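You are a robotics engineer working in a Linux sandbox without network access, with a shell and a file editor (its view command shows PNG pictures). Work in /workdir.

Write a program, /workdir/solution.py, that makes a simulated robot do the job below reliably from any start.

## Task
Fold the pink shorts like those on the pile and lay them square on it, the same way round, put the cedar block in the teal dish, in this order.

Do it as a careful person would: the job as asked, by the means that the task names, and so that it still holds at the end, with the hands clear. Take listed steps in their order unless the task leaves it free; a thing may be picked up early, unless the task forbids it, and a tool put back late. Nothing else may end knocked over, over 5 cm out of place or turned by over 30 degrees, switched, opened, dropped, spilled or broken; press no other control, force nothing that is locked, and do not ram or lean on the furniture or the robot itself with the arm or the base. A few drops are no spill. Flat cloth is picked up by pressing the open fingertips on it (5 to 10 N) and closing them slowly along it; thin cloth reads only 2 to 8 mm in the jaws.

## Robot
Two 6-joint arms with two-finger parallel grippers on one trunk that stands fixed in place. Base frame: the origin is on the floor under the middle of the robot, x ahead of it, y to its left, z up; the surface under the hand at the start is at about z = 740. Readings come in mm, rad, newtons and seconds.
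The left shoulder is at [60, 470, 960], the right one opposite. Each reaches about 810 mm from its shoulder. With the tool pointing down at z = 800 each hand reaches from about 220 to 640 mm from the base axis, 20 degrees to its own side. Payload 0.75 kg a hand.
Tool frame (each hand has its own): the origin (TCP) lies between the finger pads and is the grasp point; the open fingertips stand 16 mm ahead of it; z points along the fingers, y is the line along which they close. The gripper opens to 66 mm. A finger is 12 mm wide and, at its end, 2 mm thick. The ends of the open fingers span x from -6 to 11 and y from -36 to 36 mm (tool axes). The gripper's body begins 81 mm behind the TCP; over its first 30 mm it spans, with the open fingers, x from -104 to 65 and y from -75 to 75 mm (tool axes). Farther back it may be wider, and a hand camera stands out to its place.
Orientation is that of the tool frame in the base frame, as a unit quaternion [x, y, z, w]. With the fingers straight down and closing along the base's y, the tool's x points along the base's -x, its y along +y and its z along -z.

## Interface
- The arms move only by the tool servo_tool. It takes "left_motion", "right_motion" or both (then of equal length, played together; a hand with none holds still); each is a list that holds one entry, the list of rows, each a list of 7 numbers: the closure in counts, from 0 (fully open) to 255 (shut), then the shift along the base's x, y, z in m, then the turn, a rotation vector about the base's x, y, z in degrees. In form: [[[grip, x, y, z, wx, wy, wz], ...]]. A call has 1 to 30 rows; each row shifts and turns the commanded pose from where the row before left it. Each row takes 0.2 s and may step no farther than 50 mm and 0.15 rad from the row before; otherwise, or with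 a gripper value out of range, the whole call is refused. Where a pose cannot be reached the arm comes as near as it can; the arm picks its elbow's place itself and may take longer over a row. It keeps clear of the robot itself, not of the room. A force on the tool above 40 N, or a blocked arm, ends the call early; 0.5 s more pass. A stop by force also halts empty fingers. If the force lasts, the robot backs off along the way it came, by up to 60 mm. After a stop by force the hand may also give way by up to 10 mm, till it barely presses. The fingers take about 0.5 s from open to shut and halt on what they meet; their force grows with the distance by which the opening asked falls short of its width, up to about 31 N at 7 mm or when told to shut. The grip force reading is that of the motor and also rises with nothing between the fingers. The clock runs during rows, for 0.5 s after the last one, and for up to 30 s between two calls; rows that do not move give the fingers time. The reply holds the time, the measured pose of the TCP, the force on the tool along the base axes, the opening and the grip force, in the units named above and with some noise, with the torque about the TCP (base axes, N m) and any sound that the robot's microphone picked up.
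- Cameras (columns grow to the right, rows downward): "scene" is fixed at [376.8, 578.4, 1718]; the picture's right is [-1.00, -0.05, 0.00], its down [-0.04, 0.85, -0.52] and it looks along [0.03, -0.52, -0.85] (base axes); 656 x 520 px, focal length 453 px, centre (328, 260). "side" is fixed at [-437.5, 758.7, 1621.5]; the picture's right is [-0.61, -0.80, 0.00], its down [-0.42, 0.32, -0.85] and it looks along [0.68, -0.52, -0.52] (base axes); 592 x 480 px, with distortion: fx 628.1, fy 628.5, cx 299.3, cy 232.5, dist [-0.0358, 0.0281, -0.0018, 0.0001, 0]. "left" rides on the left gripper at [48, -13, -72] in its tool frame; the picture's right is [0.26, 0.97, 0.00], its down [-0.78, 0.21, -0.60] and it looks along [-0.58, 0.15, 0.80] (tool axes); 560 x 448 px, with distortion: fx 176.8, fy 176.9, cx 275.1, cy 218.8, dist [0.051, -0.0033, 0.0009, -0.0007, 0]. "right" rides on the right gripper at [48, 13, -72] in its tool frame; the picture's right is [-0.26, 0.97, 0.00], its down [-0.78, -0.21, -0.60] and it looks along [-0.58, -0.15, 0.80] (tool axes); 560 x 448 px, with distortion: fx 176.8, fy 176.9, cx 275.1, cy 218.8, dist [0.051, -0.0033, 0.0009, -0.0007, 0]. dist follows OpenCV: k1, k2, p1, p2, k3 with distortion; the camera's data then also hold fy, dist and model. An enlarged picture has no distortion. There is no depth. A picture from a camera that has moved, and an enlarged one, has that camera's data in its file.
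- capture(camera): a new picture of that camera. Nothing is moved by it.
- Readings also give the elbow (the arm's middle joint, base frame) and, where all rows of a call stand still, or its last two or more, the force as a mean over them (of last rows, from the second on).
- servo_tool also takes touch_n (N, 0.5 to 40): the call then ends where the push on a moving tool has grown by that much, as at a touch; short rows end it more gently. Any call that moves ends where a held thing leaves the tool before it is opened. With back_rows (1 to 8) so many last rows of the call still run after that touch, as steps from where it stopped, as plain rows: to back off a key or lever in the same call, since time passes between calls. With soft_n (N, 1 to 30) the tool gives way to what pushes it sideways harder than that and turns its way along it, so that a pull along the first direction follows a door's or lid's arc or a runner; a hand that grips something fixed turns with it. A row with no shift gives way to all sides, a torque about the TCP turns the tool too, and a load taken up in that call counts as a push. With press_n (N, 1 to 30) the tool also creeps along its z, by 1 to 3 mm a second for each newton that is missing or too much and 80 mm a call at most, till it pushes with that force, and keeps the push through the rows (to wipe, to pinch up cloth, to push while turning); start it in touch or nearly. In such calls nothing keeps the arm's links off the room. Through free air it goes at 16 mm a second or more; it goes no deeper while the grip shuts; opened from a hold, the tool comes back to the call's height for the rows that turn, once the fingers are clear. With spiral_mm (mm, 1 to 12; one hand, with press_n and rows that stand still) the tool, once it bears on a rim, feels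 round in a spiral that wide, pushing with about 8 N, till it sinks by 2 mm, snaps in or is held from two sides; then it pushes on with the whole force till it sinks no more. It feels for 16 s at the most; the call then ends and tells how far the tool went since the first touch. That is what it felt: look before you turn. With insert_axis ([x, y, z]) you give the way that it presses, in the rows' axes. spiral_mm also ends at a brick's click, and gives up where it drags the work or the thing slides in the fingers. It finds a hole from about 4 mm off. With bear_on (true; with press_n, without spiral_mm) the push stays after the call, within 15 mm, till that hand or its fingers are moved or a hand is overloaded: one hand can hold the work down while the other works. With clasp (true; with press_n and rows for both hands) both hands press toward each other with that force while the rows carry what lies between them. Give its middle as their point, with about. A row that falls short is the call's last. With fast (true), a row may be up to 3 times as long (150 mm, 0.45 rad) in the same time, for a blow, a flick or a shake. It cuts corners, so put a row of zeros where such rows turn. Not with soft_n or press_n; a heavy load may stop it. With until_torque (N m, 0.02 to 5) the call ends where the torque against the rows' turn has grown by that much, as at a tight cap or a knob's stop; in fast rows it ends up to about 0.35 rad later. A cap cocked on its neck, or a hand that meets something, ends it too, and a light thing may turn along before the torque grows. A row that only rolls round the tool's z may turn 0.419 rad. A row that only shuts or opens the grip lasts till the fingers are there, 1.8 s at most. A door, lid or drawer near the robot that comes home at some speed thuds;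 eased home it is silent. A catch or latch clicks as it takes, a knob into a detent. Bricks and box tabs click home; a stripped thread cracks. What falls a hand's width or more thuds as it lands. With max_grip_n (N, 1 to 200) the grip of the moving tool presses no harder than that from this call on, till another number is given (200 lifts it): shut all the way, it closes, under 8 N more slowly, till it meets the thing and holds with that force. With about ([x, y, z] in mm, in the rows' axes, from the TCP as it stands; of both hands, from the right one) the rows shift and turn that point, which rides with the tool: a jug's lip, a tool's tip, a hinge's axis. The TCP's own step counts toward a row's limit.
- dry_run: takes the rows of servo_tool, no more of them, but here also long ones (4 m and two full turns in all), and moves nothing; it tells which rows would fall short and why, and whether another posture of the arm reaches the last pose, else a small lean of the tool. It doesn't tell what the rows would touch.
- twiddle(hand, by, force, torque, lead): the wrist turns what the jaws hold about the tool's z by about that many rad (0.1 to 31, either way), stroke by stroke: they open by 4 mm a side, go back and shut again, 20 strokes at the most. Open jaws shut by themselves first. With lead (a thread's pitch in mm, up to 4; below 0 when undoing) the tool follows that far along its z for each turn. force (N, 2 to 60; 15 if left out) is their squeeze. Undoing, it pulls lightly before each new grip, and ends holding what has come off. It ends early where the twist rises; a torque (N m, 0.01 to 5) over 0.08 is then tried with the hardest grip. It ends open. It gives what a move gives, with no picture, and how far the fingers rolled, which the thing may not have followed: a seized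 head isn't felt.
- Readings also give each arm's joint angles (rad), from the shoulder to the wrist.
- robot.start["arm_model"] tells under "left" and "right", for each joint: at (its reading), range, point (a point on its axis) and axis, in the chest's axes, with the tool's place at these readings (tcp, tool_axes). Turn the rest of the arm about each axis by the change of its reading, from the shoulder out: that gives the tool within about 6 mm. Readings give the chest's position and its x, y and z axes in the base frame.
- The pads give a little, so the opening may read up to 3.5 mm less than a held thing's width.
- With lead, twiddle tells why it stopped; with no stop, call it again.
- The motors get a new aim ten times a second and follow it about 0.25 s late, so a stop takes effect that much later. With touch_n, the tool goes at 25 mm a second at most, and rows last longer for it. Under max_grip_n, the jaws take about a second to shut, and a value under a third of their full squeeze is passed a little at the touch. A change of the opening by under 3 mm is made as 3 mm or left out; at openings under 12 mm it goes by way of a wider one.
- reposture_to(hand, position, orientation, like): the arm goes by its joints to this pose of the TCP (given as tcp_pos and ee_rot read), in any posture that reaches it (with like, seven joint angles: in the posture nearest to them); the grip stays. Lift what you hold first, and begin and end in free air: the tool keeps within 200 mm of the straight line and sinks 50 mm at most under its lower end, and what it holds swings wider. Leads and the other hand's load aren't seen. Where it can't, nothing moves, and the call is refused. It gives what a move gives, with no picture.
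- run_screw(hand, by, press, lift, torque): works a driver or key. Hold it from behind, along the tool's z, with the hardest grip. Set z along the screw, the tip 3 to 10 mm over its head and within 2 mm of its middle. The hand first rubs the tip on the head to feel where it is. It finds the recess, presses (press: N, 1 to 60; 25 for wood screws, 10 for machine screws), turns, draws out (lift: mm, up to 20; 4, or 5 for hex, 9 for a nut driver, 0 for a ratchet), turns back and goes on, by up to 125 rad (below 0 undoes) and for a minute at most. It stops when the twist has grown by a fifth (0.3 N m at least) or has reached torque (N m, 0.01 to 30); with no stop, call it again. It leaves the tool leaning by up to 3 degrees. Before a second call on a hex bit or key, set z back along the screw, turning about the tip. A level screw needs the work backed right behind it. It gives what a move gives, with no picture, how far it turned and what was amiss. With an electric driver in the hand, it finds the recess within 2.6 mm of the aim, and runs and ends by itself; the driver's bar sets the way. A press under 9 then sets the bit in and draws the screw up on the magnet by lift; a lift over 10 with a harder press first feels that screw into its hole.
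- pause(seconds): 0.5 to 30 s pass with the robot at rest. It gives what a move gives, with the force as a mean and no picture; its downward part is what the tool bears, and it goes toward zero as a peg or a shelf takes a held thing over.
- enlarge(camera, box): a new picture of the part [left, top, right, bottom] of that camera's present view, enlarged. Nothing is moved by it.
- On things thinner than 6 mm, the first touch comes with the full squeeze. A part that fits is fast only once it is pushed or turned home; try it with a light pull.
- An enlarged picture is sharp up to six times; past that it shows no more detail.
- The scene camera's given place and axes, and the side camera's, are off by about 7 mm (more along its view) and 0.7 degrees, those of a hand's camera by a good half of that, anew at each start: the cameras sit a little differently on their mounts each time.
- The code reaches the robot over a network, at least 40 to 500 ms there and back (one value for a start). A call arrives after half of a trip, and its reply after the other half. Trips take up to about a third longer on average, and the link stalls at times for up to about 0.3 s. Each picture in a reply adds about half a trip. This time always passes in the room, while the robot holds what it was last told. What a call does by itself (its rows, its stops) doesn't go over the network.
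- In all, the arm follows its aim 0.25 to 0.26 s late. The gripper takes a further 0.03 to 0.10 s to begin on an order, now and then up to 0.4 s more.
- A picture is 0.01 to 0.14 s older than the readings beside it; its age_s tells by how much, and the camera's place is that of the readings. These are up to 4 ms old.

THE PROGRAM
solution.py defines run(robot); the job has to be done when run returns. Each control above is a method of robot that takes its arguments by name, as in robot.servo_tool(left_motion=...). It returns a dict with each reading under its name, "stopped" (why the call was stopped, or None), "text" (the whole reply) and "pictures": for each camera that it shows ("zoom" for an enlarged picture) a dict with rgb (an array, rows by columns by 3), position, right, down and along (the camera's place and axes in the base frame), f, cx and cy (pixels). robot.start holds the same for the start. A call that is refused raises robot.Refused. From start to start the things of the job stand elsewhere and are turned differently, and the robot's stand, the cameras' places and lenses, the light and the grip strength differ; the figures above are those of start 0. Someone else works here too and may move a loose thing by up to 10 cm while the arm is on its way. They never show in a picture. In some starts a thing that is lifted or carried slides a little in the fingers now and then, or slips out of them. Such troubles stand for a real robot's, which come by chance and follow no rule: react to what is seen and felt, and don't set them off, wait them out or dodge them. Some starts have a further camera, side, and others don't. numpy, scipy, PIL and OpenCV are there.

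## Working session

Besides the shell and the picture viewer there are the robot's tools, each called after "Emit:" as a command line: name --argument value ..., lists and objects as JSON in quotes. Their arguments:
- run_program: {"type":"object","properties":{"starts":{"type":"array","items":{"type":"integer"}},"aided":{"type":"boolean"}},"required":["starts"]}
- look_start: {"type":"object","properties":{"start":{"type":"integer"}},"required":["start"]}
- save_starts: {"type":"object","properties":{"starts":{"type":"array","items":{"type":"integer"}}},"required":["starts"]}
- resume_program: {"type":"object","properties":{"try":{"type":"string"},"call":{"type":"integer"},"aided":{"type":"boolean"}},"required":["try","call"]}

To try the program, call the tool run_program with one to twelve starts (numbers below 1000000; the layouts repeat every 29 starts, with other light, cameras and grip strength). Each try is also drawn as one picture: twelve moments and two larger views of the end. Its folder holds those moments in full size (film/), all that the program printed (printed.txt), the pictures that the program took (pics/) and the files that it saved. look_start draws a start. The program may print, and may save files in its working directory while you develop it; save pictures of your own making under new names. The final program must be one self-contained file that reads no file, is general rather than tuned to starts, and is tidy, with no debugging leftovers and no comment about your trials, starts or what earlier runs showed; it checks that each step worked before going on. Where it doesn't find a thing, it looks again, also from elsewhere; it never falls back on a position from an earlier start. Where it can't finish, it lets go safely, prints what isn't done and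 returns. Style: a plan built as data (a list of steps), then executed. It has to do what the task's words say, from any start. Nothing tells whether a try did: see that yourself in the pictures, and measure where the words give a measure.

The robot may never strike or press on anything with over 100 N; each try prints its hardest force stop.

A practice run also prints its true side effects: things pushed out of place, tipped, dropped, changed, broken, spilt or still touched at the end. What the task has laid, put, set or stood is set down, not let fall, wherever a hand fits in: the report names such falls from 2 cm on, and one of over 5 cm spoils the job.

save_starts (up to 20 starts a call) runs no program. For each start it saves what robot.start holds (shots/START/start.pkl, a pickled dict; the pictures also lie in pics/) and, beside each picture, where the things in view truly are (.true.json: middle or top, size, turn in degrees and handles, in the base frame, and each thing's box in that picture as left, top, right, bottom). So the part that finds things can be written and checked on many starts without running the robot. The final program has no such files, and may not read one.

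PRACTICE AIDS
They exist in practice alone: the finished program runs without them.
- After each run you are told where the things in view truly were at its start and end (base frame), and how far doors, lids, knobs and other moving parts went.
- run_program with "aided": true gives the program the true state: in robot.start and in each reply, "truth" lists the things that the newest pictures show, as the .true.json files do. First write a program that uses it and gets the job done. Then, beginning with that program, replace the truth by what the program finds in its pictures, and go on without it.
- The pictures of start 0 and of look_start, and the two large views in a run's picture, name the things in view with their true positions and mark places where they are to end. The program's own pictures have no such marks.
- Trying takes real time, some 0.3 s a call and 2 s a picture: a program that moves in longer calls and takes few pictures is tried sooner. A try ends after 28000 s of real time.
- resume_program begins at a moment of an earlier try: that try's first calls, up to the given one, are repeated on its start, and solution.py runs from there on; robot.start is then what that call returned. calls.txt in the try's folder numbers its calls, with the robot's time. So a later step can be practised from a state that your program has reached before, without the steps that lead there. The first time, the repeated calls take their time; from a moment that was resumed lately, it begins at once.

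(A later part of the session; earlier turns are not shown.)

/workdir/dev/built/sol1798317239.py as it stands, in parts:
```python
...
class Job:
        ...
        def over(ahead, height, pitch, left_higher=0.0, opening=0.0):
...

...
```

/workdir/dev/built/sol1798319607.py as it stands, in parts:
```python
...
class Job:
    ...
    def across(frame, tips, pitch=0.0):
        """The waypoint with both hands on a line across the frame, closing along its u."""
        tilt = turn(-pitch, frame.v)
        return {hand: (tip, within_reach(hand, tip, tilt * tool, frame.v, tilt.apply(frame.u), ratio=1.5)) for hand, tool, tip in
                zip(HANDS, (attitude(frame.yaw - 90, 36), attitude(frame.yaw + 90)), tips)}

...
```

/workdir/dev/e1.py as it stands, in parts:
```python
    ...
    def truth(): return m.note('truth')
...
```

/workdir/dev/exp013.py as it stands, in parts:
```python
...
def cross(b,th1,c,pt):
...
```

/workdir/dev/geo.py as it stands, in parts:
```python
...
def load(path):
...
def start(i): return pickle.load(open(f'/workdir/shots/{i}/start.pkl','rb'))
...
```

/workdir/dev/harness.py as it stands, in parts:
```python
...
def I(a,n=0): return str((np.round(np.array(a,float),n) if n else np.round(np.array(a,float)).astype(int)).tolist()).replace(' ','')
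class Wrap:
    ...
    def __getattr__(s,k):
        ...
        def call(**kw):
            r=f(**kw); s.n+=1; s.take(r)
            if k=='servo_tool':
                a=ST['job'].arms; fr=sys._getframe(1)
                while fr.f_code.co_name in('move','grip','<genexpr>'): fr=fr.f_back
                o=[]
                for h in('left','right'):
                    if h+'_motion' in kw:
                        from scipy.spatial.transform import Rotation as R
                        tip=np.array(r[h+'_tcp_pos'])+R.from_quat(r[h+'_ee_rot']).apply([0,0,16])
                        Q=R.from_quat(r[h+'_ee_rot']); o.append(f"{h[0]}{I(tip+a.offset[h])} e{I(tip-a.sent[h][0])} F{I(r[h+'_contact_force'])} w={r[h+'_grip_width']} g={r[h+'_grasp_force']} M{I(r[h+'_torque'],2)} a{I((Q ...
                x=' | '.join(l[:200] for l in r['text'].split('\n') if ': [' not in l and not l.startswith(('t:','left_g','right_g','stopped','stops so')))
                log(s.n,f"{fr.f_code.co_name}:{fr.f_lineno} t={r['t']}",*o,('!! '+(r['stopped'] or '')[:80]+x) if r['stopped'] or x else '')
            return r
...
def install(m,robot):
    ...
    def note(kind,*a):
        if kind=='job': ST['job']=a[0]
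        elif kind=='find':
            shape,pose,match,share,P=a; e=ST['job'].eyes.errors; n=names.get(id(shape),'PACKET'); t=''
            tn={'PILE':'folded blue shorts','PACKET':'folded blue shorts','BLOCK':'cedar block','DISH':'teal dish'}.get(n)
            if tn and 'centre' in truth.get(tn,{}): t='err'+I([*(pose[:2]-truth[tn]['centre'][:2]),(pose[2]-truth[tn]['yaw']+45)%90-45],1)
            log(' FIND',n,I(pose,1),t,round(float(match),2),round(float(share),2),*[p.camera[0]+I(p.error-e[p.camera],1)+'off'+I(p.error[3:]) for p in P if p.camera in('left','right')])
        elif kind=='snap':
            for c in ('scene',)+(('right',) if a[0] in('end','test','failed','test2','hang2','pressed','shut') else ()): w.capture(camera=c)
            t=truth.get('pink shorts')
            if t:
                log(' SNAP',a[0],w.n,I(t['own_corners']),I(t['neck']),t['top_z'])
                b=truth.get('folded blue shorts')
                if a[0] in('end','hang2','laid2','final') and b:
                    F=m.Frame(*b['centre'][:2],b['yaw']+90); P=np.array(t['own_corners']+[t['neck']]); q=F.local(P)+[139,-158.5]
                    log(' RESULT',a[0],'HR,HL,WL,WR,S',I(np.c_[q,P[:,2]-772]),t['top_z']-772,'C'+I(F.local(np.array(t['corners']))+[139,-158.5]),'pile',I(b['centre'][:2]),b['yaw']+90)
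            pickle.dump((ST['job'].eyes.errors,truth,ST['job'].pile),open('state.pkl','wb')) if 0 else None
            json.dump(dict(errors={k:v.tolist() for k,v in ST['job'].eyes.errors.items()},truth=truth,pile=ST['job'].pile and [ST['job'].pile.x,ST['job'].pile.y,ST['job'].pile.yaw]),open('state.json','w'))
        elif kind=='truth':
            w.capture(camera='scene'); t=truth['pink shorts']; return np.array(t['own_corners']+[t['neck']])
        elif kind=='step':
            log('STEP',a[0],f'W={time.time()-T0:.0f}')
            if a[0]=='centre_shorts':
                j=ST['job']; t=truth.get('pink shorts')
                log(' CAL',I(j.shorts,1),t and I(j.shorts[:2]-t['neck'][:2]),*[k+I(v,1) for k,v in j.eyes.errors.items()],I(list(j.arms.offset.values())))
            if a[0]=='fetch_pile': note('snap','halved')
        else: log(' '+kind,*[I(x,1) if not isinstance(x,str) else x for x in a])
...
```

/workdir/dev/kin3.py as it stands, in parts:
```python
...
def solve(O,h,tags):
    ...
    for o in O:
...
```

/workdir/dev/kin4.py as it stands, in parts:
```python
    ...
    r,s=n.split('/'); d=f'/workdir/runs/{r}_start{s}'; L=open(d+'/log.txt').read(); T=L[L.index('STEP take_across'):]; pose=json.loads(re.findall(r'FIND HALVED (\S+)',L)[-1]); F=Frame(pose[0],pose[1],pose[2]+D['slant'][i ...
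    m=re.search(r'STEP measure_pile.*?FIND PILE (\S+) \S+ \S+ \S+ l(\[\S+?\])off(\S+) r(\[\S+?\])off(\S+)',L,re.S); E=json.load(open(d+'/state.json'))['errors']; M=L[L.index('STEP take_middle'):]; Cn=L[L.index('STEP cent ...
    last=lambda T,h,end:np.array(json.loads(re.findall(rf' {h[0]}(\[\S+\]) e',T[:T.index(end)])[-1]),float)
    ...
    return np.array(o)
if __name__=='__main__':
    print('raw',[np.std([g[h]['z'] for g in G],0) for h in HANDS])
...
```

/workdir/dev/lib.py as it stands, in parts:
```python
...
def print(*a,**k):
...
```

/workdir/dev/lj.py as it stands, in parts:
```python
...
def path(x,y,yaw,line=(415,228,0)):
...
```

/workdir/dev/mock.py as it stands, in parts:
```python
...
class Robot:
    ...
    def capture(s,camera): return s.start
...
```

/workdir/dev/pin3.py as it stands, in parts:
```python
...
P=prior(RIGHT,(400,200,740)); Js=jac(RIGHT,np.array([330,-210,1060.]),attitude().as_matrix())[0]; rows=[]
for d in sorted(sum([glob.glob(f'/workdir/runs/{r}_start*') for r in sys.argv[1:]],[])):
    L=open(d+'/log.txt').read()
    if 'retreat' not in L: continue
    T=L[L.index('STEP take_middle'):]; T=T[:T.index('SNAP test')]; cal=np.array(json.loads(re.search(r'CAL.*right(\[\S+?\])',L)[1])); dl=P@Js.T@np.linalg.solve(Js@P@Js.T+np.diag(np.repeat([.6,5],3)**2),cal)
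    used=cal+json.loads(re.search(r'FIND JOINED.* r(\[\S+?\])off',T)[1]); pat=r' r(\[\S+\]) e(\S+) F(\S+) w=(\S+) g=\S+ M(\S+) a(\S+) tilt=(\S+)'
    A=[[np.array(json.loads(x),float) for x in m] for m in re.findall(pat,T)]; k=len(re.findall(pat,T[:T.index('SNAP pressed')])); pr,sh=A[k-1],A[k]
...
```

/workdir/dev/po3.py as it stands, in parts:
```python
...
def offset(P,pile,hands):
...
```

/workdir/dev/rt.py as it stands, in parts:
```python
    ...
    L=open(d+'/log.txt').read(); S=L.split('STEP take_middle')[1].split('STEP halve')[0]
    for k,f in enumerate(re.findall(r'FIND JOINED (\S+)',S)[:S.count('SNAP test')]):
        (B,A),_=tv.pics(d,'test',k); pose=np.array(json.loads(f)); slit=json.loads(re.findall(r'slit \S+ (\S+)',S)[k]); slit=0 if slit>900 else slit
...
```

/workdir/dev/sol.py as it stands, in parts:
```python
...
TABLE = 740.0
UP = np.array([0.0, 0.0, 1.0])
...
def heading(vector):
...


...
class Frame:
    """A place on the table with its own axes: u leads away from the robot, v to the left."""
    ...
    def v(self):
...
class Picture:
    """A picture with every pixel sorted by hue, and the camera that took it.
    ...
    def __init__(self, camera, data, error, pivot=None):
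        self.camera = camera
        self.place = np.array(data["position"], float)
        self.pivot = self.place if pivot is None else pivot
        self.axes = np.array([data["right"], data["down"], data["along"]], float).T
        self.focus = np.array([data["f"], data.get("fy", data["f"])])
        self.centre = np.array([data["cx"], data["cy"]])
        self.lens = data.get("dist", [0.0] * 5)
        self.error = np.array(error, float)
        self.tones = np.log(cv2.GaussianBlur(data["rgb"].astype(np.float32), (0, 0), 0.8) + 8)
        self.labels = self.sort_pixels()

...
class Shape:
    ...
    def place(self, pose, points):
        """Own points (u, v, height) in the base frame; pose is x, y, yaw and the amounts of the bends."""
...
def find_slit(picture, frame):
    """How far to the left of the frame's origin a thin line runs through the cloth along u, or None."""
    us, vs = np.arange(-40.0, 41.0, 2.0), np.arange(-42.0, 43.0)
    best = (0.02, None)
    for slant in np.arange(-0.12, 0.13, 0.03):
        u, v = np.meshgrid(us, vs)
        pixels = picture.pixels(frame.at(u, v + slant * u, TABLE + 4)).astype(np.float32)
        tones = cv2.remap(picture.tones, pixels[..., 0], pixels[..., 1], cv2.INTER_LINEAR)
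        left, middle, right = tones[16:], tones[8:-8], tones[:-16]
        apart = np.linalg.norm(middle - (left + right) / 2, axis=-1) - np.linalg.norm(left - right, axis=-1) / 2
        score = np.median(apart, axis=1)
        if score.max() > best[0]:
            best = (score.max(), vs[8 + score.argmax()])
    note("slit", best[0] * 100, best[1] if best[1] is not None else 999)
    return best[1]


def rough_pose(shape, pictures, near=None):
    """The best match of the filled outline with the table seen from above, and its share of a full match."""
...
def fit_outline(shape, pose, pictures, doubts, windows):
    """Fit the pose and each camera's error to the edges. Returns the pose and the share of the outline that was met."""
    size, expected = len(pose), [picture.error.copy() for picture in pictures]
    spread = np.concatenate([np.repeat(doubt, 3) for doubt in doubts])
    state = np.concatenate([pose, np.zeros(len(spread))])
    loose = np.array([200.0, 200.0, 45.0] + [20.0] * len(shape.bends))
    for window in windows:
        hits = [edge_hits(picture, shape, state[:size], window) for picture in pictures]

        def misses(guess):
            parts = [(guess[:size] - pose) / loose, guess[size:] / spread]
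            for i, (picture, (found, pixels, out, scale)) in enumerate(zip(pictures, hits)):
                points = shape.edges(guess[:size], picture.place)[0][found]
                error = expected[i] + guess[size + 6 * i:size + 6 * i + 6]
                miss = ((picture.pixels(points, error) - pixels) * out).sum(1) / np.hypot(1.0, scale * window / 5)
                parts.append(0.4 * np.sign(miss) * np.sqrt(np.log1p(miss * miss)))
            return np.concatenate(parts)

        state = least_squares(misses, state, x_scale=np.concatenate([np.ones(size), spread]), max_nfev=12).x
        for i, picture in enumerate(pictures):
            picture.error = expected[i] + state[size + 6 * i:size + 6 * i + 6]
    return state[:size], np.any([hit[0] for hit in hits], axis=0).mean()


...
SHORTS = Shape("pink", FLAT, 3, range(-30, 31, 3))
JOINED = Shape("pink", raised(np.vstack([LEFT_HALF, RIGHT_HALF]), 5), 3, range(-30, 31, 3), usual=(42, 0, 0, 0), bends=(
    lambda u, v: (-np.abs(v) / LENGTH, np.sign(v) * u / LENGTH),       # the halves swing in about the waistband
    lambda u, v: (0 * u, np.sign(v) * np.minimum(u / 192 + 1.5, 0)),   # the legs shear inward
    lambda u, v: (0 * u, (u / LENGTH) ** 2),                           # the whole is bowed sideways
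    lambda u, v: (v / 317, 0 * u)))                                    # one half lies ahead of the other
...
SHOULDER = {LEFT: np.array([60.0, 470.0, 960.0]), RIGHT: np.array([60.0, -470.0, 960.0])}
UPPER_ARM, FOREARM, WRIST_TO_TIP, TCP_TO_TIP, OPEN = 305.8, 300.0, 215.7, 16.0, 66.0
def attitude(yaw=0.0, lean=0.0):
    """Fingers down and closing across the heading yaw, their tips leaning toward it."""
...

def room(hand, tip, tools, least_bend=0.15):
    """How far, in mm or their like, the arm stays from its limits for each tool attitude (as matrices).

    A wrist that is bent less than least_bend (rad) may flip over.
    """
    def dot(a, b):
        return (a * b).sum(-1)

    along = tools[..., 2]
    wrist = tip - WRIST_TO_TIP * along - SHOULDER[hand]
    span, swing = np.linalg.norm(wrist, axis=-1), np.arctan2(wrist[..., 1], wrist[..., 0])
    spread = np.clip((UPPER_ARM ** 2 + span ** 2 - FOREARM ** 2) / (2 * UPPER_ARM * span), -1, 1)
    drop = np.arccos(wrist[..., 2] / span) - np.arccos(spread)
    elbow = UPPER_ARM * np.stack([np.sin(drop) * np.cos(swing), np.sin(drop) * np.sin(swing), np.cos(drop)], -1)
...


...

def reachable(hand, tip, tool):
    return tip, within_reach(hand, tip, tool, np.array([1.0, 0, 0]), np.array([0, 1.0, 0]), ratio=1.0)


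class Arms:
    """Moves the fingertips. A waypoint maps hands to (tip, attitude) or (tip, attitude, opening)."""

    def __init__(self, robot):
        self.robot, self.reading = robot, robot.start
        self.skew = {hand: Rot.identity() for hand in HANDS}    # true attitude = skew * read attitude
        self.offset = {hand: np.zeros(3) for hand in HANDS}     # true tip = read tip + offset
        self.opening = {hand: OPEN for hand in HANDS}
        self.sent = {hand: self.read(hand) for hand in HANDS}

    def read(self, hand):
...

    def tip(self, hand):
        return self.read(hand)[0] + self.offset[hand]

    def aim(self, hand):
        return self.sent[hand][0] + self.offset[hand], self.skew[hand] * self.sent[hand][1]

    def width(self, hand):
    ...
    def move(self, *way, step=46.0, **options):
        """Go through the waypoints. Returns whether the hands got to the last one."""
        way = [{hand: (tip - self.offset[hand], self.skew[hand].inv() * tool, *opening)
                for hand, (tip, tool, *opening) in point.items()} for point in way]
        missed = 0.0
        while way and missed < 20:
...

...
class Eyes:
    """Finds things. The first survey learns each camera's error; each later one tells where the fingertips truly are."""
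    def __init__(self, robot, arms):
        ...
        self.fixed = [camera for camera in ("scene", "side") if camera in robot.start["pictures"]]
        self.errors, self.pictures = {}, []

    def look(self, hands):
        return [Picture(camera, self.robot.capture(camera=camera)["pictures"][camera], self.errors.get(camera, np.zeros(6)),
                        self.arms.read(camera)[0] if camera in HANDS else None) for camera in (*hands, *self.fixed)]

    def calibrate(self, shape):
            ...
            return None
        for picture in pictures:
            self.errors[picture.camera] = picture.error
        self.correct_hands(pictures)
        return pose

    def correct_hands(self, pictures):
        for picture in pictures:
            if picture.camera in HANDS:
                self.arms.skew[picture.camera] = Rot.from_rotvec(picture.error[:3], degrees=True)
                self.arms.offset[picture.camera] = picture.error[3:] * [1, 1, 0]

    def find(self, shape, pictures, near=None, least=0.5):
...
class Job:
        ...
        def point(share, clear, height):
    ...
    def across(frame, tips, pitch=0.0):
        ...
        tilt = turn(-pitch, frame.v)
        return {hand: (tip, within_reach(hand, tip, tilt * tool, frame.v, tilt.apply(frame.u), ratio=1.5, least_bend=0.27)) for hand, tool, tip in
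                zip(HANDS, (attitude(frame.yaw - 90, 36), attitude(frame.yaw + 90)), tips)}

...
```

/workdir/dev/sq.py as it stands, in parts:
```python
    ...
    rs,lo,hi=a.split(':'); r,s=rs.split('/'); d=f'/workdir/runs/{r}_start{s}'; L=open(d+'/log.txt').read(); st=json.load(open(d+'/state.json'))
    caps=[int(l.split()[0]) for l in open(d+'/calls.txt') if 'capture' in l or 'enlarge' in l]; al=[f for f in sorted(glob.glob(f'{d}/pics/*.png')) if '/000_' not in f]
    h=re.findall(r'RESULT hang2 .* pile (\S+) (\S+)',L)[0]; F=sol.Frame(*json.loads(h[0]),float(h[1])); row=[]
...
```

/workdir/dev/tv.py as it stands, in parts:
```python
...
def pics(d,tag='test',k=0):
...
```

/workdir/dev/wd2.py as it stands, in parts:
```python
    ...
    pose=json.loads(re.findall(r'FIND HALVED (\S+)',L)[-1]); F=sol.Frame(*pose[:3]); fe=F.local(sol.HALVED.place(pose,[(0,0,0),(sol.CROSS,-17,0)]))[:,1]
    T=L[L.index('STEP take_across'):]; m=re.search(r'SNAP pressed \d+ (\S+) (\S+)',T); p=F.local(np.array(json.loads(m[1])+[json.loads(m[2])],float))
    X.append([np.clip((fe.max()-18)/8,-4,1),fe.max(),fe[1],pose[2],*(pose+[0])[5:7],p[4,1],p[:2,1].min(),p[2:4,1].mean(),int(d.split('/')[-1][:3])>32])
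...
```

```bash
cd /workdir/dev; cp p2.py p2_039.py; cp p3.py p3_039.py; cp harness.py harness_039.py; python3 - <<'E'
s=open('p2.py').read()
def rep(a,b):
    global s
    assert s.count(a)==1,(s.count(a),a); s=s.replace(a,b)
a=s.index('def room(hand'); b=s.index('def reachable(')
s=s[:a]+'''def posture(hand, tip, along):
    """The elbow and the wrist, from the shoulder, and the directions of the forearm and of the elbow's hinge."""
    wrist = tip - WRIST_TO_TIP * along - SHOULDER[hand]
    span, swing = np.linalg.norm(wrist, axis=-1), np.arctan2(wrist[..., 1], wrist[..., 0])
    spread = np.clip((UPPER_ARM ** 2 + span ** 2 - FOREARM ** 2) / (2 * UPPER_ARM * span), -1, 1)
    drop = np.arccos(wrist[..., 2] / span) - np.arccos(spread)
    elbow = UPPER_ARM * np.stack([np.sin(drop) * np.cos(swing), np.sin(drop) * np.sin(swing), np.cos(drop)], -1)
    forearm = (wrist - elbow) / np.linalg.norm(wrist - elbow, axis=-1, keepdims=True)
    return elbow, wrist, forearm, np.stack([-np.sin(swing), np.cos(swing), 0 * swing], -1)


def joint_effects(hand, tip, tool):
    """The turn (degrees) and the shift (mm) of the fingertips for one degree of each joint, as columns."""
    along = tool.apply(UP)
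    elbow, wrist, forearm, side = posture(hand, tip, along)
    hinge = np.cross(forearm, along)
    axes = np.array([UP, side, side, forearm, hinge / (np.linalg.norm(hinge) + 1e-6), along])
    levers = tip - SHOULDER[hand] - np.array([0 * UP, 0 * UP, elbow, wrist, wrist, wrist])
    return np.hstack([axes, np.radians(np.cross(axes, levers))]).T


def room(hand, tip, tools):
    """How far, in mm or their like, the arm stays from its limits for each tool attitude (as matrices).

    A nearly straight wrist counts as a limit, as it may flip over.
    """
    def dot(a, b):
        return (a * b).sum(-1)

    along = tools[..., 2]
    elbow, wrist, forearm, side = posture(hand, tip, along)
    drop = np.arccos(np.clip(elbow[..., 2] / UPPER_ARM, -1, 1))
    bend = np.arccos(np.clip(dot(forearm, along), -1, 1))
    twist = np.arctan2(dot(along, side), dot(along, np.cross(side, forearm)))
    hinge = np.cross(forearm, along)
    roll = np.arctan2(dot(np.cross(hinge, tools[..., 1]), along), dot(hinge, tools[..., 1]))
    return np.min([585 - np.linalg.norm(wrist, axis=-1), (1.4 - drop) * 300, (2.1 - bend) * 200, (bend - 0.27) * 200,
                   (1.9 - np.abs(twist)) * 100, (2.9 - np.abs(roll)) * 100], axis=0)


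def within_reach(hand, tip, tool, cheap, dear, ratio=3.0, limits=(60, 45)):
    """The attitude tool, turned as little as it takes to reach tip: rather about the axis cheap than about dear."""
    a, b = np.mgrid[-limits[0]:limits[0] + 1:2.0, -limits[1]:limits[1] + 1:1.5].reshape(2, -1)
    tools = Rot.from_rotvec(np.outer(b, dear), degrees=True) * Rot.from_rotvec(np.outer(a, cheap), degrees=True) * tool
    lack = np.maximum(0, 8 - room(hand, tip, tools.as_matrix()))
    return tools[np.argmin(np.hypot(a, ratio * b) + 10 * lack)]


'''+s[b:]
rep('''    """Moves the fingertips. A waypoint maps hands to (tip, attitude) or (tip, attitude, opening)."""
''','''    """Moves the fingertips. A waypoint maps hands to (tip, attitude) or (tip, attitude, opening).

    A hand lies off its read pose by an error (a turn and a shift): what the offsets of its joints bring about in that
    posture, and a rest that its camera has shown at the last sighting.
    """
''')
rep('''        self.skew = {hand: Rot.identity() for hand in HANDS}    # true attitude = skew * read attitude
        self.offset = {hand: np.zeros(3) for hand in HANDS}     # true tip = read tip + offset
''','''        self.offsets = {hand: np.zeros(6) for hand in HANDS}
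        self.rest = {hand: np.zeros(6) for hand in HANDS}
''')
rep('''    def tip(self, hand):
        return self.read(hand)[0] + self.offset[hand]

    def aim(self, hand):
        return self.sent[hand][0] + self.offset[hand], self.skew[hand] * self.sent[hand][1]
''','''    def calibrate(self, hand, error):
        """Find the joints' offsets: the wrist's are large, and the others make up for them in front of the robot."""
        ahead = joint_effects(hand, np.array([400, 200 * np.sign(SHOULDER[hand][1]), TABLE]), attitude())[3:]
        basis = np.vstack([-np.linalg.solve(ahead[:, :3], ahead[:, 3:]), np.eye(3)])
        weights = 1 / np.repeat([0.6, 5.0], 3)
        effects = weights[:, None] * joint_effects(hand, *self.read(hand)) @ basis
        self.offsets[hand] = basis @ np.linalg.solve(effects.T @ effects + np.eye(3) / 2.3 ** 2, effects.T @ (weights * error))

    def joint_error(self, hand, pose=None):
        return joint_effects(hand, *(pose or self.read(hand))) @ self.offsets[hand]

    def true(self, hand, pose):
        error = self.joint_error(hand, pose) + self.rest[hand]
        return pose[0] + error[3:], Rot.from_rotvec(error[:3], degrees=True) * pose[1]

    def as_read(self, hand, tip, tool):
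        pose = (tip, tool)
        for _ in range(4):
            true_tip, true_tool = self.true(hand, pose)
            pose = (pose[0] + tip - true_tip, pose[1] * true_tool.inv() * tool)
        return pose

    def tip(self, hand):
        return self.true(hand, self.read(hand))[0]

    def aim(self, hand):
        return self.true(hand, self.sent[hand])
''')
rep('''        way = [{hand: (tip - self.offset[hand], self.skew[hand].inv() * tool, *opening)
                for hand, (tip, tool, *opening) in point.items()} for point in way]
''','''        way = [{hand: (*self.as_read(hand, tip, tool), *opening) for hand, (tip, tool, *opening) in point.items()} for point in way]
''')
rep('''        self.errors, self.pictures = {}, []

    def look(self, hands):
        return [Picture(camera, self.robot.capture(camera=camera)["pictures"][camera], self.errors.get(camera, np.zeros(6)),
                        self.arms.read(camera)[0] if camera in HANDS else None) for camera in (*hands, *self.fixed)]
''','''        self.errors = {camera: np.zeros(6) for camera in (*HANDS, *self.fixed)}
        self.pictures = []

    def picture(self, camera):
        data = self.robot.capture(camera=camera)["pictures"][camera]
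        if camera in self.fixed:
            return Picture(camera, data, self.errors[camera])
        return Picture(camera, data, self.errors[camera] + self.arms.joint_error(camera), self.arms.read(camera)[0])

    def look(self, hands):
        return [self.picture(camera) for camera in (*hands, *self.fixed)]
''')
rep('''        for picture in pictures:
            self.errors[picture.camera] = picture.error
        self.correct_hands(pictures)
        return pose

    def correct_hands(self, pictures):
        for picture in pictures:
            if picture.camera in HANDS:
                self.arms.skew[picture.camera] = Rot.from_rotvec(picture.error[:3], degrees=True)
                self.arms.offset[picture.camera] = picture.error[3:] * [1, 1, 0]
''','''        self.errors = {picture.camera: picture.error for picture in pictures}
        for hand in HANDS:
            self.arms.calibrate(hand, self.errors[hand])
            self.errors[hand] = self.errors[hand] - self.arms.joint_error(hand)
        self.correct_hands(pictures)
        return pose

    def correct_hands(self, pictures):
        """What a hand's camera shows beyond the joints' offsets holds for that hand till the next sighting."""
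        seen = {picture.camera: picture.error for picture in pictures}
        for hand in HANDS:
            self.arms.rest[hand] = (seen[hand] - self.arms.joint_error(hand)) * [1, 1, 1, 1, 1, 0] if hand in seen else np.zeros(6)
''')
open('p2.py','w').write(s)
s=open('p3.py').read()
rep(', ratio=1.5, least_bend=0.27)) for hand, tool, tip in\n                zip(',', ratio=1.5))\n                for hand, tool, tip in zip(')
open('p3.py','w').write(s)
s=open('harness.py').read()
rep("I(tip+a.offset[h])","I(a.true(h,(tip,Q))[0])"); rep("(a.skew[h]*Q)","a.true(h,(tip,Q))[1]")
rep("I(p.error-e[p.camera],1)+'off'+I(p.error[3:])","I(p.error-e[p.camera]-ST['job'].arms.joint_error(p.camera),1)+'off'+I(p.error[3:])")
rep("errors={k:v.tolist() for k,v in ST['job'].eyes.errors.items()}","errors={k:v.tolist() for k,v in ST.get('cal',{}).items()}")
rep("j=ST['job']; t=truth.get('pink shorts')","j=ST['job']; t=truth.get('pink shorts'); ST['cal']={k:v+(j.arms.joint_error(k) if k in m.HANDS else 0) for k,v in j.eyes.errors.items()}")
rep("for k,v in j.eyes.errors.items()],I(list(j.arms.offset.values())))","for k,v in ST['cal'].items()],I(list(j.arms.offsets.values()),1))")
open('harness.py','w').write(s)
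E
cat p1.py p2.py p3.py > sol.py; cat mock.py | head -60
```

```text
import sys; sys.path.insert(0,'/workdir/dev')
import numpy as np, geo, sol as m
from scipy.spatial.transform import Rotation as R
import os,inspect
src=inspect.getsource(m.room); src=src[:src.index('    return np.min')].replace('def room','def joints')+'    return np.round([span,drop,bend,twist,roll],2).tolist()'
ns=dict(vars(m)); exec(src,ns); joints=ns['joints']
class Robot:
    class Refused(Exception): pass
    def __init__(s,i): s.start=geo.start(i); s.r={k:v for k,v in s.start.items()}; s.t=0
    def capture(s,camera): return s.start
    def servo_tool(s,**kw):
        r=dict(s.r); fr=sys._getframe(1)
        while fr.f_code.co_name in('move','grip','press','pinch'): fr=fr.f_back
        for h in m.HANDS:
            if h+'_motion' in kw:
                p=np.array(r[h+'_tcp_pos']); Q=R.from_quat(r[h+'_ee_rot']); worst=(99,)
                rows=kw[h+'_motion'][0]; assert 1<=len(rows)<=30
                for row in rows:
                    assert np.linalg.norm(row[1:4])<=.05 and np.linalg.norm(row[4:])<=np.degrees(.15),(row,fr.f_lineno)
                    p=p+np.array(row[1:4])*1000; Q=R.from_rotvec(row[4:],degrees=True)*Q
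                    g=m.room(h,p+Q.apply([0,0,16]),Q.as_matrix()); jb=joints(h,p+Q.apply([0,0,16]),Q.as_matrix())[2]; g=min(g,(jb-float(os.environ.get('B',0)))*200)
                    if os.environ.get('J')==fr.f_code.co_name+h: print('   ',p.round(),Q.apply([0,0,1]).round(2),joints(h,p+Q.apply([0,0,16]),Q.as_matrix()))
                    if g<worst[0]: worst=(g,p.round().tolist(),Q.apply([0,0,1]).round(2).tolist())
                if worst[0]<0: print('  reach',fr.f_code.co_name,fr.f_lineno,h,round(worst[0]),*worst[1:])
                if V: print(round(worst[0]),fr.f_code.co_name,fr.f_lineno,h,len(rows),p.round(),'z',Q.apply([0,0,1]).round(2),'y',Q.apply([0,1,0]).round(2))
                r[h+'_tcp_pos']=p.tolist(); r[h+'_ee_rot']=Q.as_quat().tolist(); r[h+'_grip_width']=max(66*(1-row[0]/255),getattr(s,'held',5))
        s.t+=len(rows)*.2+.8; s.r=r; return r
V=len(sys.argv)>1 and sys.argv[1]=='v'
for i in map(int,sys.argv[1+V:]):
    T=geo.fulltruth(i); S=T['pink shorts']['neck']; b=T.get('folded blue shorts') or T.get('folded yellow shorts') or dict(centre=[380,S[1]-490],yaw=-90); st={'pile':np.array([*b['centre'][:2],b['yaw']+90])}
    def note(k,*a):
        if k=='job': st['job']=a[0]
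    d=T.get('cedar block') or dict(centre=[700,-450],yaw=0); st['block']=np.array([*d['centre'][:2],d['yaw']])
    def find(self,shape,*a,**k):
        j=st['job']
        if shape is m.SHORTS: return np.array([*j.work_place.at(418,0)[:2],6.])
        if shape is m.JOINED: return np.array([*j.work_place.at(425,0)[:2],5,42,0,0,0.])
        if shape is m.HALVED: return np.array([668,215,0,0,0,0,0.])
        if shape in (): pass
        if shape is j.pile_shape or shape is m.PILE: return st['pile'] if j.pile is None else np.array([j.pile.x,j.pile.y,j.pile.yaw])
        if shape is m.BLOCK: return st['block'].copy()
        d=T['teal dish']; return np.array([*(d.get('centre') or d['top'])[:2],d['yaw']])
    if 'sb' not in globals(): sb,tb=m.Job.set_block,m.Job.take_block
    def set_block(self,hand,spot,tool): sb(self,hand,spot,tool); st['block']=np.array([*spot[:2],m.heading(-tool.apply([1,0,0]))])
    def take_block(self,*a): r.held=36; return tb(self,*a)
    m.Job.set_block,m.Job.take_block=set_block,take_block
    if 'sh' not in globals(): sh=m.Job.see_pile
    def see_pile(self,near):
        if self.pile is not None: self.pile=near
        sh(self,near)
    m.Job.see_pile=see_pile
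    m.note=note; m.Job.follow_pile=lambda j:0; m.Job.see_offset=lambda j:np.array([j.way_left(j.pile).mean(),*(eval(os.environ.get('O','18,.05')) if len(j.tolerances)==3 else (0,0))]); m.Eyes.find=find; m.Eyes.calibrate=lambda s,x:np.array([S[0],S[1],0.]); m.Eyes.look=lambda s,h:[type('P',(),{'error':0})()]*2; m.Eyes.correct_hands=lambda s,p:0; m.find_slit=lambda *a:0; cnt=[0]
    def pe(p,f,u,v,z):
        if v[0]==70: return 150.
        if abs(v[0])>abs(v[-1]): return 27*np.sign(v[0])
        return v[50]
    m.pink_extent=pe
    import os; m.T.update(eval(os.environ.get('T','{}'))) if hasattr(m,'T') else 0
    r=Robot(i); m.run(r); print('start',i,'time',round(r.t))
```

```bash
cd /workdir/dev; cp mock.py mock_039.py; python3 - <<'E'
s=open('mock.py').read()
s=s.replace("np.round([span,drop,","np.round([np.linalg.norm(wrist),drop,")
open('mock.py','w').write(s)
E
time python3 mock.py 0 6 15 17 20 26 2>&1 | cut -c1-150
cat > jf.py <<'E'
"""offline: calibrate with present code, cache pictures for JOINED"""
import sys,glob,json,re,pickle,numpy as np
sys.path.insert(0,'/workdir/dev')
import sol; from sol import *; from geo import load
def toolof(c,h):
    s=1 if h=='left' else -1; M=np.array([[.26*s,.97,0],[-.78,.21*s,-.6],[-.58,.15*s,.8]]).T; U,_,V=np.linalg.svd(M); M=U@V
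    T=np.array([c['right'],c['down'],c['along']]).T@M.T; return np.array(c['position'])-T@[48,-13*s,-72],Rot.from_matrix(T).as_quat()
class Replay:
    def __init__(s,d):
        s.d=d; s.L=open(d+'/log.txt').read(); caps=[int(l.split()[0]) for l in open(d+'/calls.txt') if 'capture' in l]; al=[f for f in sorted(glob.glob(f'{d}/pics/*.png')) if '/000_' not in f]; s.files=dict(zip(caps,al))
        s.cal={k:np.array(v) for k,v in json.load(open(d+'/state.json'))['errors'].items()}; s.start={'pictures':s.cal}; s.at(1); s.arms=Arms(s); s.arms.reading=s.start; s.eyes=Eyes(s,s.arms); s.eyes.errors=dict(s.cal)
        for h in HANDS: s.arms.calibrate(h,s.cal[h]); s.eyes.errors[h]=s.cal[h]-s.arms.joint_error(h)
    def at(s,n):
        s.pics={}
        while n+1 in s.files:
            n+=1; cam=s.files[n][:-4].split('_')[-1]
            if cam in s.pics: break
            s.pics[cam]=c=load(s.files[n])
            if cam in HANDS: s.start[cam+'_tcp_pos'],s.start[cam+'_ee_rot']=toolof(c,cam)
    def capture(s,camera): return {'pictures':s.pics}
    def before(s,text,k=0):
        i=[m.start() for m in re.finditer(text,s.L)][k]; s.at(int(re.findall(r'^(\d+) ',s.L[:i],re.M)[-1]))
if __name__=='__main__':
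    out=[]
    for d in sorted(sum([glob.glob(f'/workdir/runs/{r}_start*') for r in sys.argv[1:]],[])):
        R=Replay(d)
        if 'FIND JOINED' not in R.L: continue
        R.before('FIND JOINED'); P=R.eyes.look(HANDS); m=re.search(r'SNAP pressed \d+ (\S+) (\S+)',R.L); flat=json.loads(re.findall(r'FIND SHORTS (\S+)',R.L[:R.L.index('FIND JOINED')])[-1])
        for p in P: p.tones=p.tones.astype(np.float32) if p.camera=='right' else None
        out.append(dict(d=d.split('/')[-1],P=P,corners=json.loads(m[1]),neck=json.loads(m[2]),flat=flat,old=json.loads(re.search(r'FIND JOINED (\S+)',R.L)[1]),rough=rough_pose(JOINED,P)[0]))
    pickle.dump(out,open('/workdir/dev/jf.pkl','wb'))
E
time python3 jf.py 036 037 038 039
```

```text
start 0 time 194
  reach take_middle 691 left -1 [635.0, 83.0, 728.0] [0.68, -0.14, -0.72]
  reach take_middle 691 left -1 [635.0, 83.0, 728.0] [0.68, -0.14, -0.72]
start 6 time 223
  reach take_middle 691 left -1 [635.0, 83.0, 728.0] [0.68, -0.14, -0.72]
  reach take_middle 691 left -1 [635.0, 83.0, 728.0] [0.68, -0.14, -0.72]
start 15 time 226
  reach take_middle 691 left -1 [635.0, 83.0, 728.0] [0.68, -0.14, -0.72]
  reach take_middle 691 left -1 [635.0, 83.0, 728.0] [0.68, -0.14, -0.72]
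start 17 time 226
start 20 time 220
  reach take_middle 691 left -1 [635.0, 83.0, 728.0] [0.68, -0.14, -0.72]
  reach take_middle 691 left -1 [635.0, 83.0, 728.0] [0.68, -0.14, -0.72]
start 26 time 223
real	0m31.093s
user	0m21.619s
sys	0m0.313s

real	1m9.964s
user	0m41.801s
sys	0m5.341s
```

```bash
cd /workdir/dev; cat > jf2.py <<'E'
import sys,pickle,copy,inspect
from jf import *
np.set_printoptions(precision=1,suppress=True,linewidth=200)
D=pickle.load(open('jf.pkl','rb'))
src=inspect.getsource(sol.fit_outline).replace('[20.0] * len(shape.bends)','list(LOOSE)'); exec(src,vars(sol))
src=inspect.getsource(sol.find_slit).replace('np.arange(-42.0, 43.0)','np.arange(-62.0, 63.0)'); exec(src,vars(sol))
def run(loose,doubt,windows,usual=None,show=False):
    sol.LOOSE=loose; E=[]
    for d in D:
        P=[copy.copy(p) for p in d['P']]; e0=[p.error.copy() for p in P]; pose=d['rough'].copy()
        if usual: pose[3:]=usual
        pose,share=sol.fit_outline(JOINED,pose,P,[doubt if p.camera in HANDS else (.1,1.) for p in P],windows)
        c=JOINED.place(pose,[(-480,-317,0),(-480,317,0),(0,197,0),(0,-197,0),(-8,0,0)])[:,:2]-np.array(d['corners']+[d['neck']])[:,:2]
        far=JOINED.place(pose,(-48,0,2)); near=JOINED.place(pose,(-418,0,2)); sl=sol.find_slit(P[1],Frame(near[0],near[1],heading(far-near)))
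        E.append(np.r_[c.ravel(),np.nan if sl is None else sl,share*100,(P[1].error-e0[1])*[10,10,10,1,1,1],pose[3:]])
        if show: print(f"{d['d']:13}",d['rough'][:3],pose,E[-1][:18].round())
    E=np.array(E); print(loose,doubt,windows,usual,'\n mean',np.nanmean(E,0),'\n sd  ',np.nanstd(E,0),'\n max ',np.nanmax(np.abs(E-np.nanmedian(E,0)),0),flush=True)
if __name__=='__main__':
    run((20,)*4,(1.,4.),(40,25,14,8),show=True)
    run((6,6,6,6),(1.,4.),(40,25,14,8),(42,8,0,-6))
    run((3,3,3,3),(.7,3.),(40,25,14,8),(42,8,0,-6))
E
time python3 jf2.py
```

```text
036_start10   [705.  75.   6.] [699.4  74.3   6.2  42.9  13.5  -6.4  -6.5] [-16.   1. -18.  -6. -12.  -1.  -9.  -0.  -9.   1.   4.  74.   2.  -2.   2. -13.   1.   5.]
036_start114  [665.  80.   6.] [658.   81.1   5.6  42.4  20.2 -11.5 -10.5] [ -7.  -1. -26. -24. -23.   2.  -8.   3. -14.   5.   5.  67.   6.  -1.   5.  -6.   4.   4.]
036_start16   [685.  75.   3.] [666.2  78.8   2.2  41.6  22.8 -26.8 -18.4] [  3.  -2. -24. -15. -18.   5.  -3.   5.  -9.   7.   5.  70.  -4.  -3.   4.  -3.   0.   2.]
036_start21   [685.  80.   3.] [664.3  78.6   2.4  24.2  -0.7  18.1 -13.8] [  7.   3. -16.  67. -11.   6.  -1.   7. -12.   8. -25.  66.  -3. -10.   3.  -3.  -1.   6.]
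036_start3    [665. 100.   6.] [659.5  91.9   2.9  39.8  19.8  -6.5 -10.1] [ -7.   3. -22.  -7. -19.   3. -10.   3. -14.   5.   3.  73.   4.  -0.   4.  -5.   3.   3.]
036_start34   [670. 100.   6.] [659.6  89.5   1.2  36.6  17.2 -15.9 -22.1] [  4.  -0. -27.  -7. -19.   1.  -2.   2. -10.   3.  -1.  65.   2.  -7.   7.  -4.   2.   5.]
036_start40   [675.  85.   6.] [665.4  79.9   2.1  33.7  28.3 -24.2 -17.7] [ -4.   6. -15.  -6. -11.   2.  -4.   3. -10.   5.   1.  70.   1.  -7.   9.  -7.   2.   4.]
036_start49   [685.  75.   3.] [672.5  78.7   3.   29.4   0.   12.   -6.1] [  5.   4. -11.  41. -10.  10.   2.  12. -10.  12. -20.  66.  -0.  -6.  17.  -5.  -0.   4.]
036_start80   [670. 100.   6.] [660.2  89.1   1.9  38.7  24.8  -8.7 -12.2] [ -2.  -0. -25. -17. -22.   2.  -9.   3. -17.   5.   7.  68.   2.   1.   3.  -4.   2.   4.]
036_start83   [670.  75.   6.] [660.8  76.8   5.   42.9  18.4 -11.2 -13.9] [ -4.  -4. -23. -22. -15.   3.  -6.  -2. -12.  -1.   5.  71.   4.   3.   2.  -6.   2.   3.]
036_start89   [675.  75.   6.] [655.2  76.1   3.1  10.3   1.9  18.4 -15.7] [  0.  -1.  -8.  81.  -7.   0.  -5.   1. -17.   2. -35.  65.  -0.  -3.   6.  -7.   1.   2.]
036_start93   [715.  90.   6.] [704.8  85.9   3.4  35.7  26.8 -26.5 -18.8] [  2.  -1. -21. -20. -16.  -1.  -3.  -2.  -9.   1.  10.  75.   3.  -1.   1.  -4.   1.   3.]
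037_start100  [680.  90.   6.] [661.1  83.2   1.6   8.7  -1.6  13.6 -21.1] [ 12.   2.  -5.  96.  -5.   7.   3.   7. -13.   8. -39.  58.  -2.   0.   5.  -2.   1.   1.]
037_start106  [725.  70.   6.] [711.1  72.1   6.6  41.4  14.3  -5.8  -8.6] [ -2.  -6. -12. -12.   0. -11.  -2. -10.  -2.  -9.  -5.  72.  -3.  -2.   0.  -8.  -1.  -0.]
037_start108  [660.  90.   6.] [645.8  80.3   2.4  15.9  -2.   21.6 -15. ] [ -6.  -1. -31.  80. -28.   8. -16.   9. -30.   9. -32.  59.  -7.  -6.  -1.  -2.   0.   3.]
037_start131  [720.  75.   6.] [716.5  73.3   6.2  54.9   6.3   0.6 -11.1] [  5.   0. -19. -15.   6.  13.   9.  -1.   4.   1.  -3.  75.   1. -10.  11.  -4.  -1.   5.]
037_start132  [675.  85.   6.] [657.1  80.4   4.1  19.7   2.   21.4 -10.2] [ -3.  -3. -21.  59. -18.   1.  -8.   1. -21.   3. -23.  60.   1.   3.  -0.  -3.   1.   5.]
037_start136  [670.  85.   6.] [665.   85.3   6.   37.4  19.4  -6.3  -2.5] [  4.  -8. -13. -19. -13.   0.  -1.   3. -11.   3.   4.  66.  -3.   2.  12.  -3.  -1.   6.]
037_start142  [720.  75.   6.] [717.4  86.7   7.   45.7  13.3  -8.6  -8.6] [ 1.  5. -5. -7. -3.  3.  7.  5.  5.  7. -1. 76. -1. -9. 14. -2. -0.  3.]
037_start145  [670.  90.   3.] [658.4  87.6   1.8  36.3  17.5  -5.7 -15.5] [  3.   2. -23.   3. -18.   6.  -4.   8. -11.   8.   2.  69.  -3.  -5.   6.  -2.   1.   4.]
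037_start58   [665. 100.   6.] [656.2  91.3   1.4  22.    1.8  13.5 -20.9] [  5.   4. -16.  62. -12.   2.  -4.   1. -14.   3. -27.  51.  -0. -16.   6.  -0.   1.   5.]
037_start63   [670. 100.   6.] [666.7  91.    2.4  44.7  18.8 -13.1 -17.1] [  6.   2. -22. -14. -16.   3.   1.   4.  -4.   6.   3.  72.   3.  -6.   8.  -4.   2.   6.]
037_start74   [685.  80.   3.] [678.1  83.7   3.5  44.3  15.2 -18.8 -12.6] [  4.   3. -10. -14.  -5.   3.   6.   3.   1.   5.   3.  73.   2.  -7.  14.  -2.   0.   5.]
037_start78   [685.  80.   3.] [665.8  83.    1.8  19.9  -1.4  19.  -15.8] [ 11.   7. -13.  83. -11.  13.   1.  15. -16.  16. -33.  61.   0.  -4.  10.  -4.  -1.   5.]
038_start12   [670.  90.   9.] [675.5  84.2   6.9  45.    9.3  -4.4  -8.9] [ -1.  -4. -11.  -9.  -7.   1.   7.  -1.   3.   0.   3.  74.   9.  -9.  11. -10.   1.   6.]
038_start129  [675.  85.   6.] [665.5  76.5   2.9  43.   16.8 -16.8 -21. ] [ -1.  -0. -32. -16. -25.  -0.  -5.   2. -15.   3.   2.  70.   3.  -0.   5.  -5.   3.   3.]
038_start14   [680.  75.   6.] [668.   77.2   5.1  24.    1.2  19.4  -5.1] [  3.   1.  -7.  57.  -5.   2.  -0.   3.  -8.   4. -23.  67.   5.  -4.  10.  -6.   1.   4.]
038_start161  [680.  75.   3.] [667.6  75.8   2.8  38.6  24.3 -13.1 -12.5] [ -1.   4. -17. -12. -14.   3.  -2.   5.  -7.   6.   3.  76.  -1.  -6.  10.  -6.   1.   6.]
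038_start165  [680.  75.   3.] [674.   73.9   1.7  46.5  17.1 -20.  -14.2] [  4.   5. -25. -19. -20.  11.  -0.  12. -11.  14.   1.  76.   0.  -9.  11.  -5.   1.   6.]
038_start2    [670.  75.   6.] [661.6  77.5   5.9  40.9  14.1  -8.4 -10.1] [ -3.  -2. -19. -18. -16.  -4.  -4.  -2.  -7.  -0.   6.  65.   1.  -6.   6.  -6.   0.   4.]
038_start44   [715.  75.   6.] [705.6  75.3   5.6  41.5   4.2   2.3 -17.6] [  7.   1. -24.  12.   4.  14.   9.  -0.  -2.   2.  -9.  55.  -0.  -6.  11.  -2.  -1.   6.]
038_start55   [710.  90.   9.] [716.4  89.2   7.9  45.6   9.1   0.8  -5.1] [  0.   1.  -9.  -6.  -5.   2.   7.   5.   4.   6.  -3.  80.  -5. -11.  15.  -2.  -2.  -0.]
038_start6    [715.  90.   6.] [708.3  83.    3.   41.9  13.3 -15.9 -19. ] [  7.  -4. -31. -15. -22.   5.   2.   5.  -9.   9.   7.  64.   3.  -2.  -1.  -5.   1.   3.]
038_start87   [670.  90.   3.] [655.4  89.7   2.2  38.8  24.9 -11.3 -14.5] [ -6.   4. -29. -11. -24.   3. -11.   4. -17.   5.   4.  71.   1.  -7.   3.  -3.   2.   4.]
038_start9    [675.  75.   6.] [670.4  77.4   6.1  45.   11.   -9.8  -8. ] [ -1.   2. -12. -11. -10.   3.   4.   3.  -1.   6.   2.  72.  -4.  -8.  13.  -3.  -1.   8.]
038_start92   [675.  95.   3.] [657.1  86.3   1.2  27.2  -0.2  15.8 -18.2] [  3.  -3. -14.  56. -11.  -5.  -5.  -6. -11.  -4. -21.  54.   6.  -3.   5.  -3.   2.   6.]
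039_start129  [685.  75.   3.] [667.3  74.4   2.7  42.5  14.8 -16.4 -18.6] [ -1.  -2. -29. -15. -22.   3.  -3.   1. -12.   5.   2.  71.   2.  -0.   5.  -5.   3.   3.]
039_start14   [685.  75.   6.] [667.7  76.1   4.5  20.2   2.5  17.1  -9. ] [  4.   1.  -6.  61.  -5.   1.   1.   3.  -9.   3. -25.  68.   5.  -2.   9.  -7.   1.   5.]
039_start200  [715.  80.   6.] [715.2  88.7   7.4  41.4  15.2  -5.   -8.4] [ -2.   7.  -7.  -5.  -5.   5.   5.   6.   1.   8.  -4.  70.  -2. -14.  15.  -4.  -0.   3.]
039_start203  [675.  90.   3.] [662.5  88.    2.7  38.4  20.4  -3.6  -9.8] [ -3.   8. -18.  -1. -14.   6.  -7.   7.  -9.   9.   2.  72.   2.  -7.  10.  -1.   2.   2.]
039_start216  [675.  85.   6.] [670.6  82.8   4.6  45.6  17.3 -17.2 -10.9] [  1.  -8. -23. -33. -19.   1.   1.   2.  -8.   4.   6.  62.   3.   0.   9.  -7.   3.   5.]
039_start218  [715.  75.   6.] [705.9  73.    5.7  45.7   4.8  -7.  -19.4] [  1.  -1. -25.  -7.   3.  10.   8.  -4.  -1.  -2.  -3.  62.  -4. -11.   9.  -4.  -2.   3.]
039_start223  [685.  85.   6.] [684.1  83.3   4.   48.5  12.  -15.4  -6. ] [  5.   4. -11. -17.  -8.  12.   8.  13.   1.  16.   3.  82.   1.  -8.  15.  -7.   0.   9.]
039_start229  [715.  75.   6.] [716.2  83.4   7.   44.1  10.   -3.   -1.9] [ -1.  -1.  -3. -11.  -1.  -1.   6.   1.   6.   1.   1.  86.   2.  -6.  11.  -1.  -0.   6.]
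039_start44   [720.  80.   6.] [702.   77.9   5.4  32.8   2.7   9.9 -20. ] [  7.   0. -25.  33.   3.  15.   8.  -0.  -7.   2. -18.  54.   3.  -3.   8.  -2.  -2.   6.]
039_start55   [715.  80.   6.] [714.9  88.5   7.3  45.1   8.8  -3.   -6.6] [ -0.   1. -11.  -7.  -7.   3.   7.   5.   3.   7.  -2.  80.  -4. -12.  16.  -3.  -2.  -0.]
039_start6    [715.  90.   6.] [705.4  81.1   2.8  40.4  14.4 -15.  -20.3] [  5.  -3. -31. -14. -22.   3.   1.   4. -10.   7.   5.  63.   3.  -1.  -1.  -5.   1.   4.]
039_start9    [675.  75.   6.] [673.3  76.9   6.3  46.6  12.2  -3.2  -7.1] [  0.   2. -12. -11. -10.   2.   5.   3.   0.   6.   2.  72.  -3. -10.  14.  -4.  -1.   8.]
(20, 20, 20, 20) (1.0, 4.0) (40, 25, 14, 8) None 
 mean [  1.1   0.6 -17.8   7.3 -11.9   3.6  -0.4   3.1  -7.9   4.8  -5.2  68.4   0.6  -5.    7.7  -4.4   0.6   4.2  37.   12.   -3.8 -12.9] 
 sd   [ 4.9  3.7  8.  34.9  8.2  4.9  5.9  4.5  7.4  4.5 13.2  7.5  3.2  4.4  5.   2.3  1.4  2.  10.4  8.4 13.5  5.4] 
 max  [ 16.4   9.1  15.3 103.7  17.6  13.5  15.5  12.9  20.9  13.8  40.5  18.8   7.7  10.2   9.1   8.8   3.1   4.8  32.5  15.3  28.   10.6]
(6, 6, 6, 6) (1.0, 4.0) (40, 25, 14, 8) (42, 8, 0, -6) 
 mean [  0.    0.8 -16.5   1.4 -10.8   4.2   0.2   3.9  -5.4   5.8  -2.5  68.5   1.1  -5.6   8.7  -5.    0.7   4.5  41.1  10.9  -0.7  -8.2] 
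 sd   [ 4.7  3.7  7.4 15.8  8.8  5.3  6.2  4.6  6.7  4.6  5.7  7.2  2.9  4.2  5.2  2.7  1.5  2.1  5.2  3.3  2.9  3.2] 
 max  [16.1 10.  19.5 42.4 22.4 14.  15.5 13.  16.3 13.8 14.  18.   6.7  9.9 11.2  9.4  3.4  5.  12.8  9.   6.5  7.3]
(3, 3, 3, 3) (0.7, 3.0) (40, 25, 14, 8) (42, 8, 0, -6) 
 mean [ -0.7   0.9 -16.5   0.5 -10.6   4.3   0.1   4.   -4.7   5.9  -2.7  66.7   0.7  -3.7   5.2  -2.5   0.5   3.6  42.7   9.9   0.1  -7.1] 
 sd   [4.9 3.8 7.5 9.8 9.5 5.  6.3 4.2 6.5 4.2 3.7 7.1 2.5 3.4 3.7 1.8 1.  1.8 2.5 1.8 1.1 1.8] 
 max  [12.6  9.5 18.2 22.8 28.1 13.2 13.9 12.2 14.3 13.1  8.5 19.7  7.4  8.4  8.6  4.7  2.3  4.2  5.8  4.8  2.8  5.2]
real	6m14.787s
user	9m16.027s
sys	0m4.856s
```

```bash
cd /workdir/dev; python3 - <<'E'
import glob,re,json,numpy as np
np.set_printoptions(precision=1,suppress=True,linewidth=200)
A=[]
for d in sorted(glob.glob('/workdir/runs/03[789]_start*')):
    L=open(d+'/log.txt').read()
    if 'STEP take_across' not in L: continue
    T=L[:L.index('STEP take_across')]; e=[json.loads(x) for x in re.findall(r'FIND PILE \S+ err(\S+)',T)]; c=json.loads(re.search(r'CAL \S+ (\S+)',L)[1])
    o=re.findall(r'o (-?\d+) (-?\d+) (\S+);\n n: pulled',L)[0]
    A.append(np.r_[e[-2],e[-1],c,float(o[1]),'side[' in L])
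A=np.array(A)
for k in (0,1): B=A[A[:,-1]==k]; print(len(B),B.mean(0),'\n  ',B.std(0),'\n  ',np.abs(B-B.mean(0)).max(0))
print((A[:,0:2]-A[:,6:8]).std(0),(A[:,3:5]-A[:,6:8]).std(0)); print((np.corrcoef(A.T)[8]*100).round())
E
```

```text
20 [-3.6 -0.7  0.1 -2.6 -3.2  0.3 -3.5 -0.3 -8.7  0. ] 
   [ 5.3  3.4  0.8  3.7  3.9  0.7  5.8  4.4 10.1  0. ] 
   [12.9  7.7  1.6  8.9  8.1  1.7 18.4 10.3 27.4  0. ]
15 [-3.7  0.8 -0.2 -3.2 -0.9 -0.2 -3.5  1.3 -2.2  1. ] 
   [3.7 3.1 0.5 3.  2.6 0.6 3.3 3.3 6.7 0. ] 
   [ 7.4  6.5  0.9  5.4  4.9  1.2  6.5  6.7 14.2  0. ]
[2.3 2.1] [2.9 2.9]
[-21.  48. -27. -26.  50. -57. -33.  20. 100.  34.]
```

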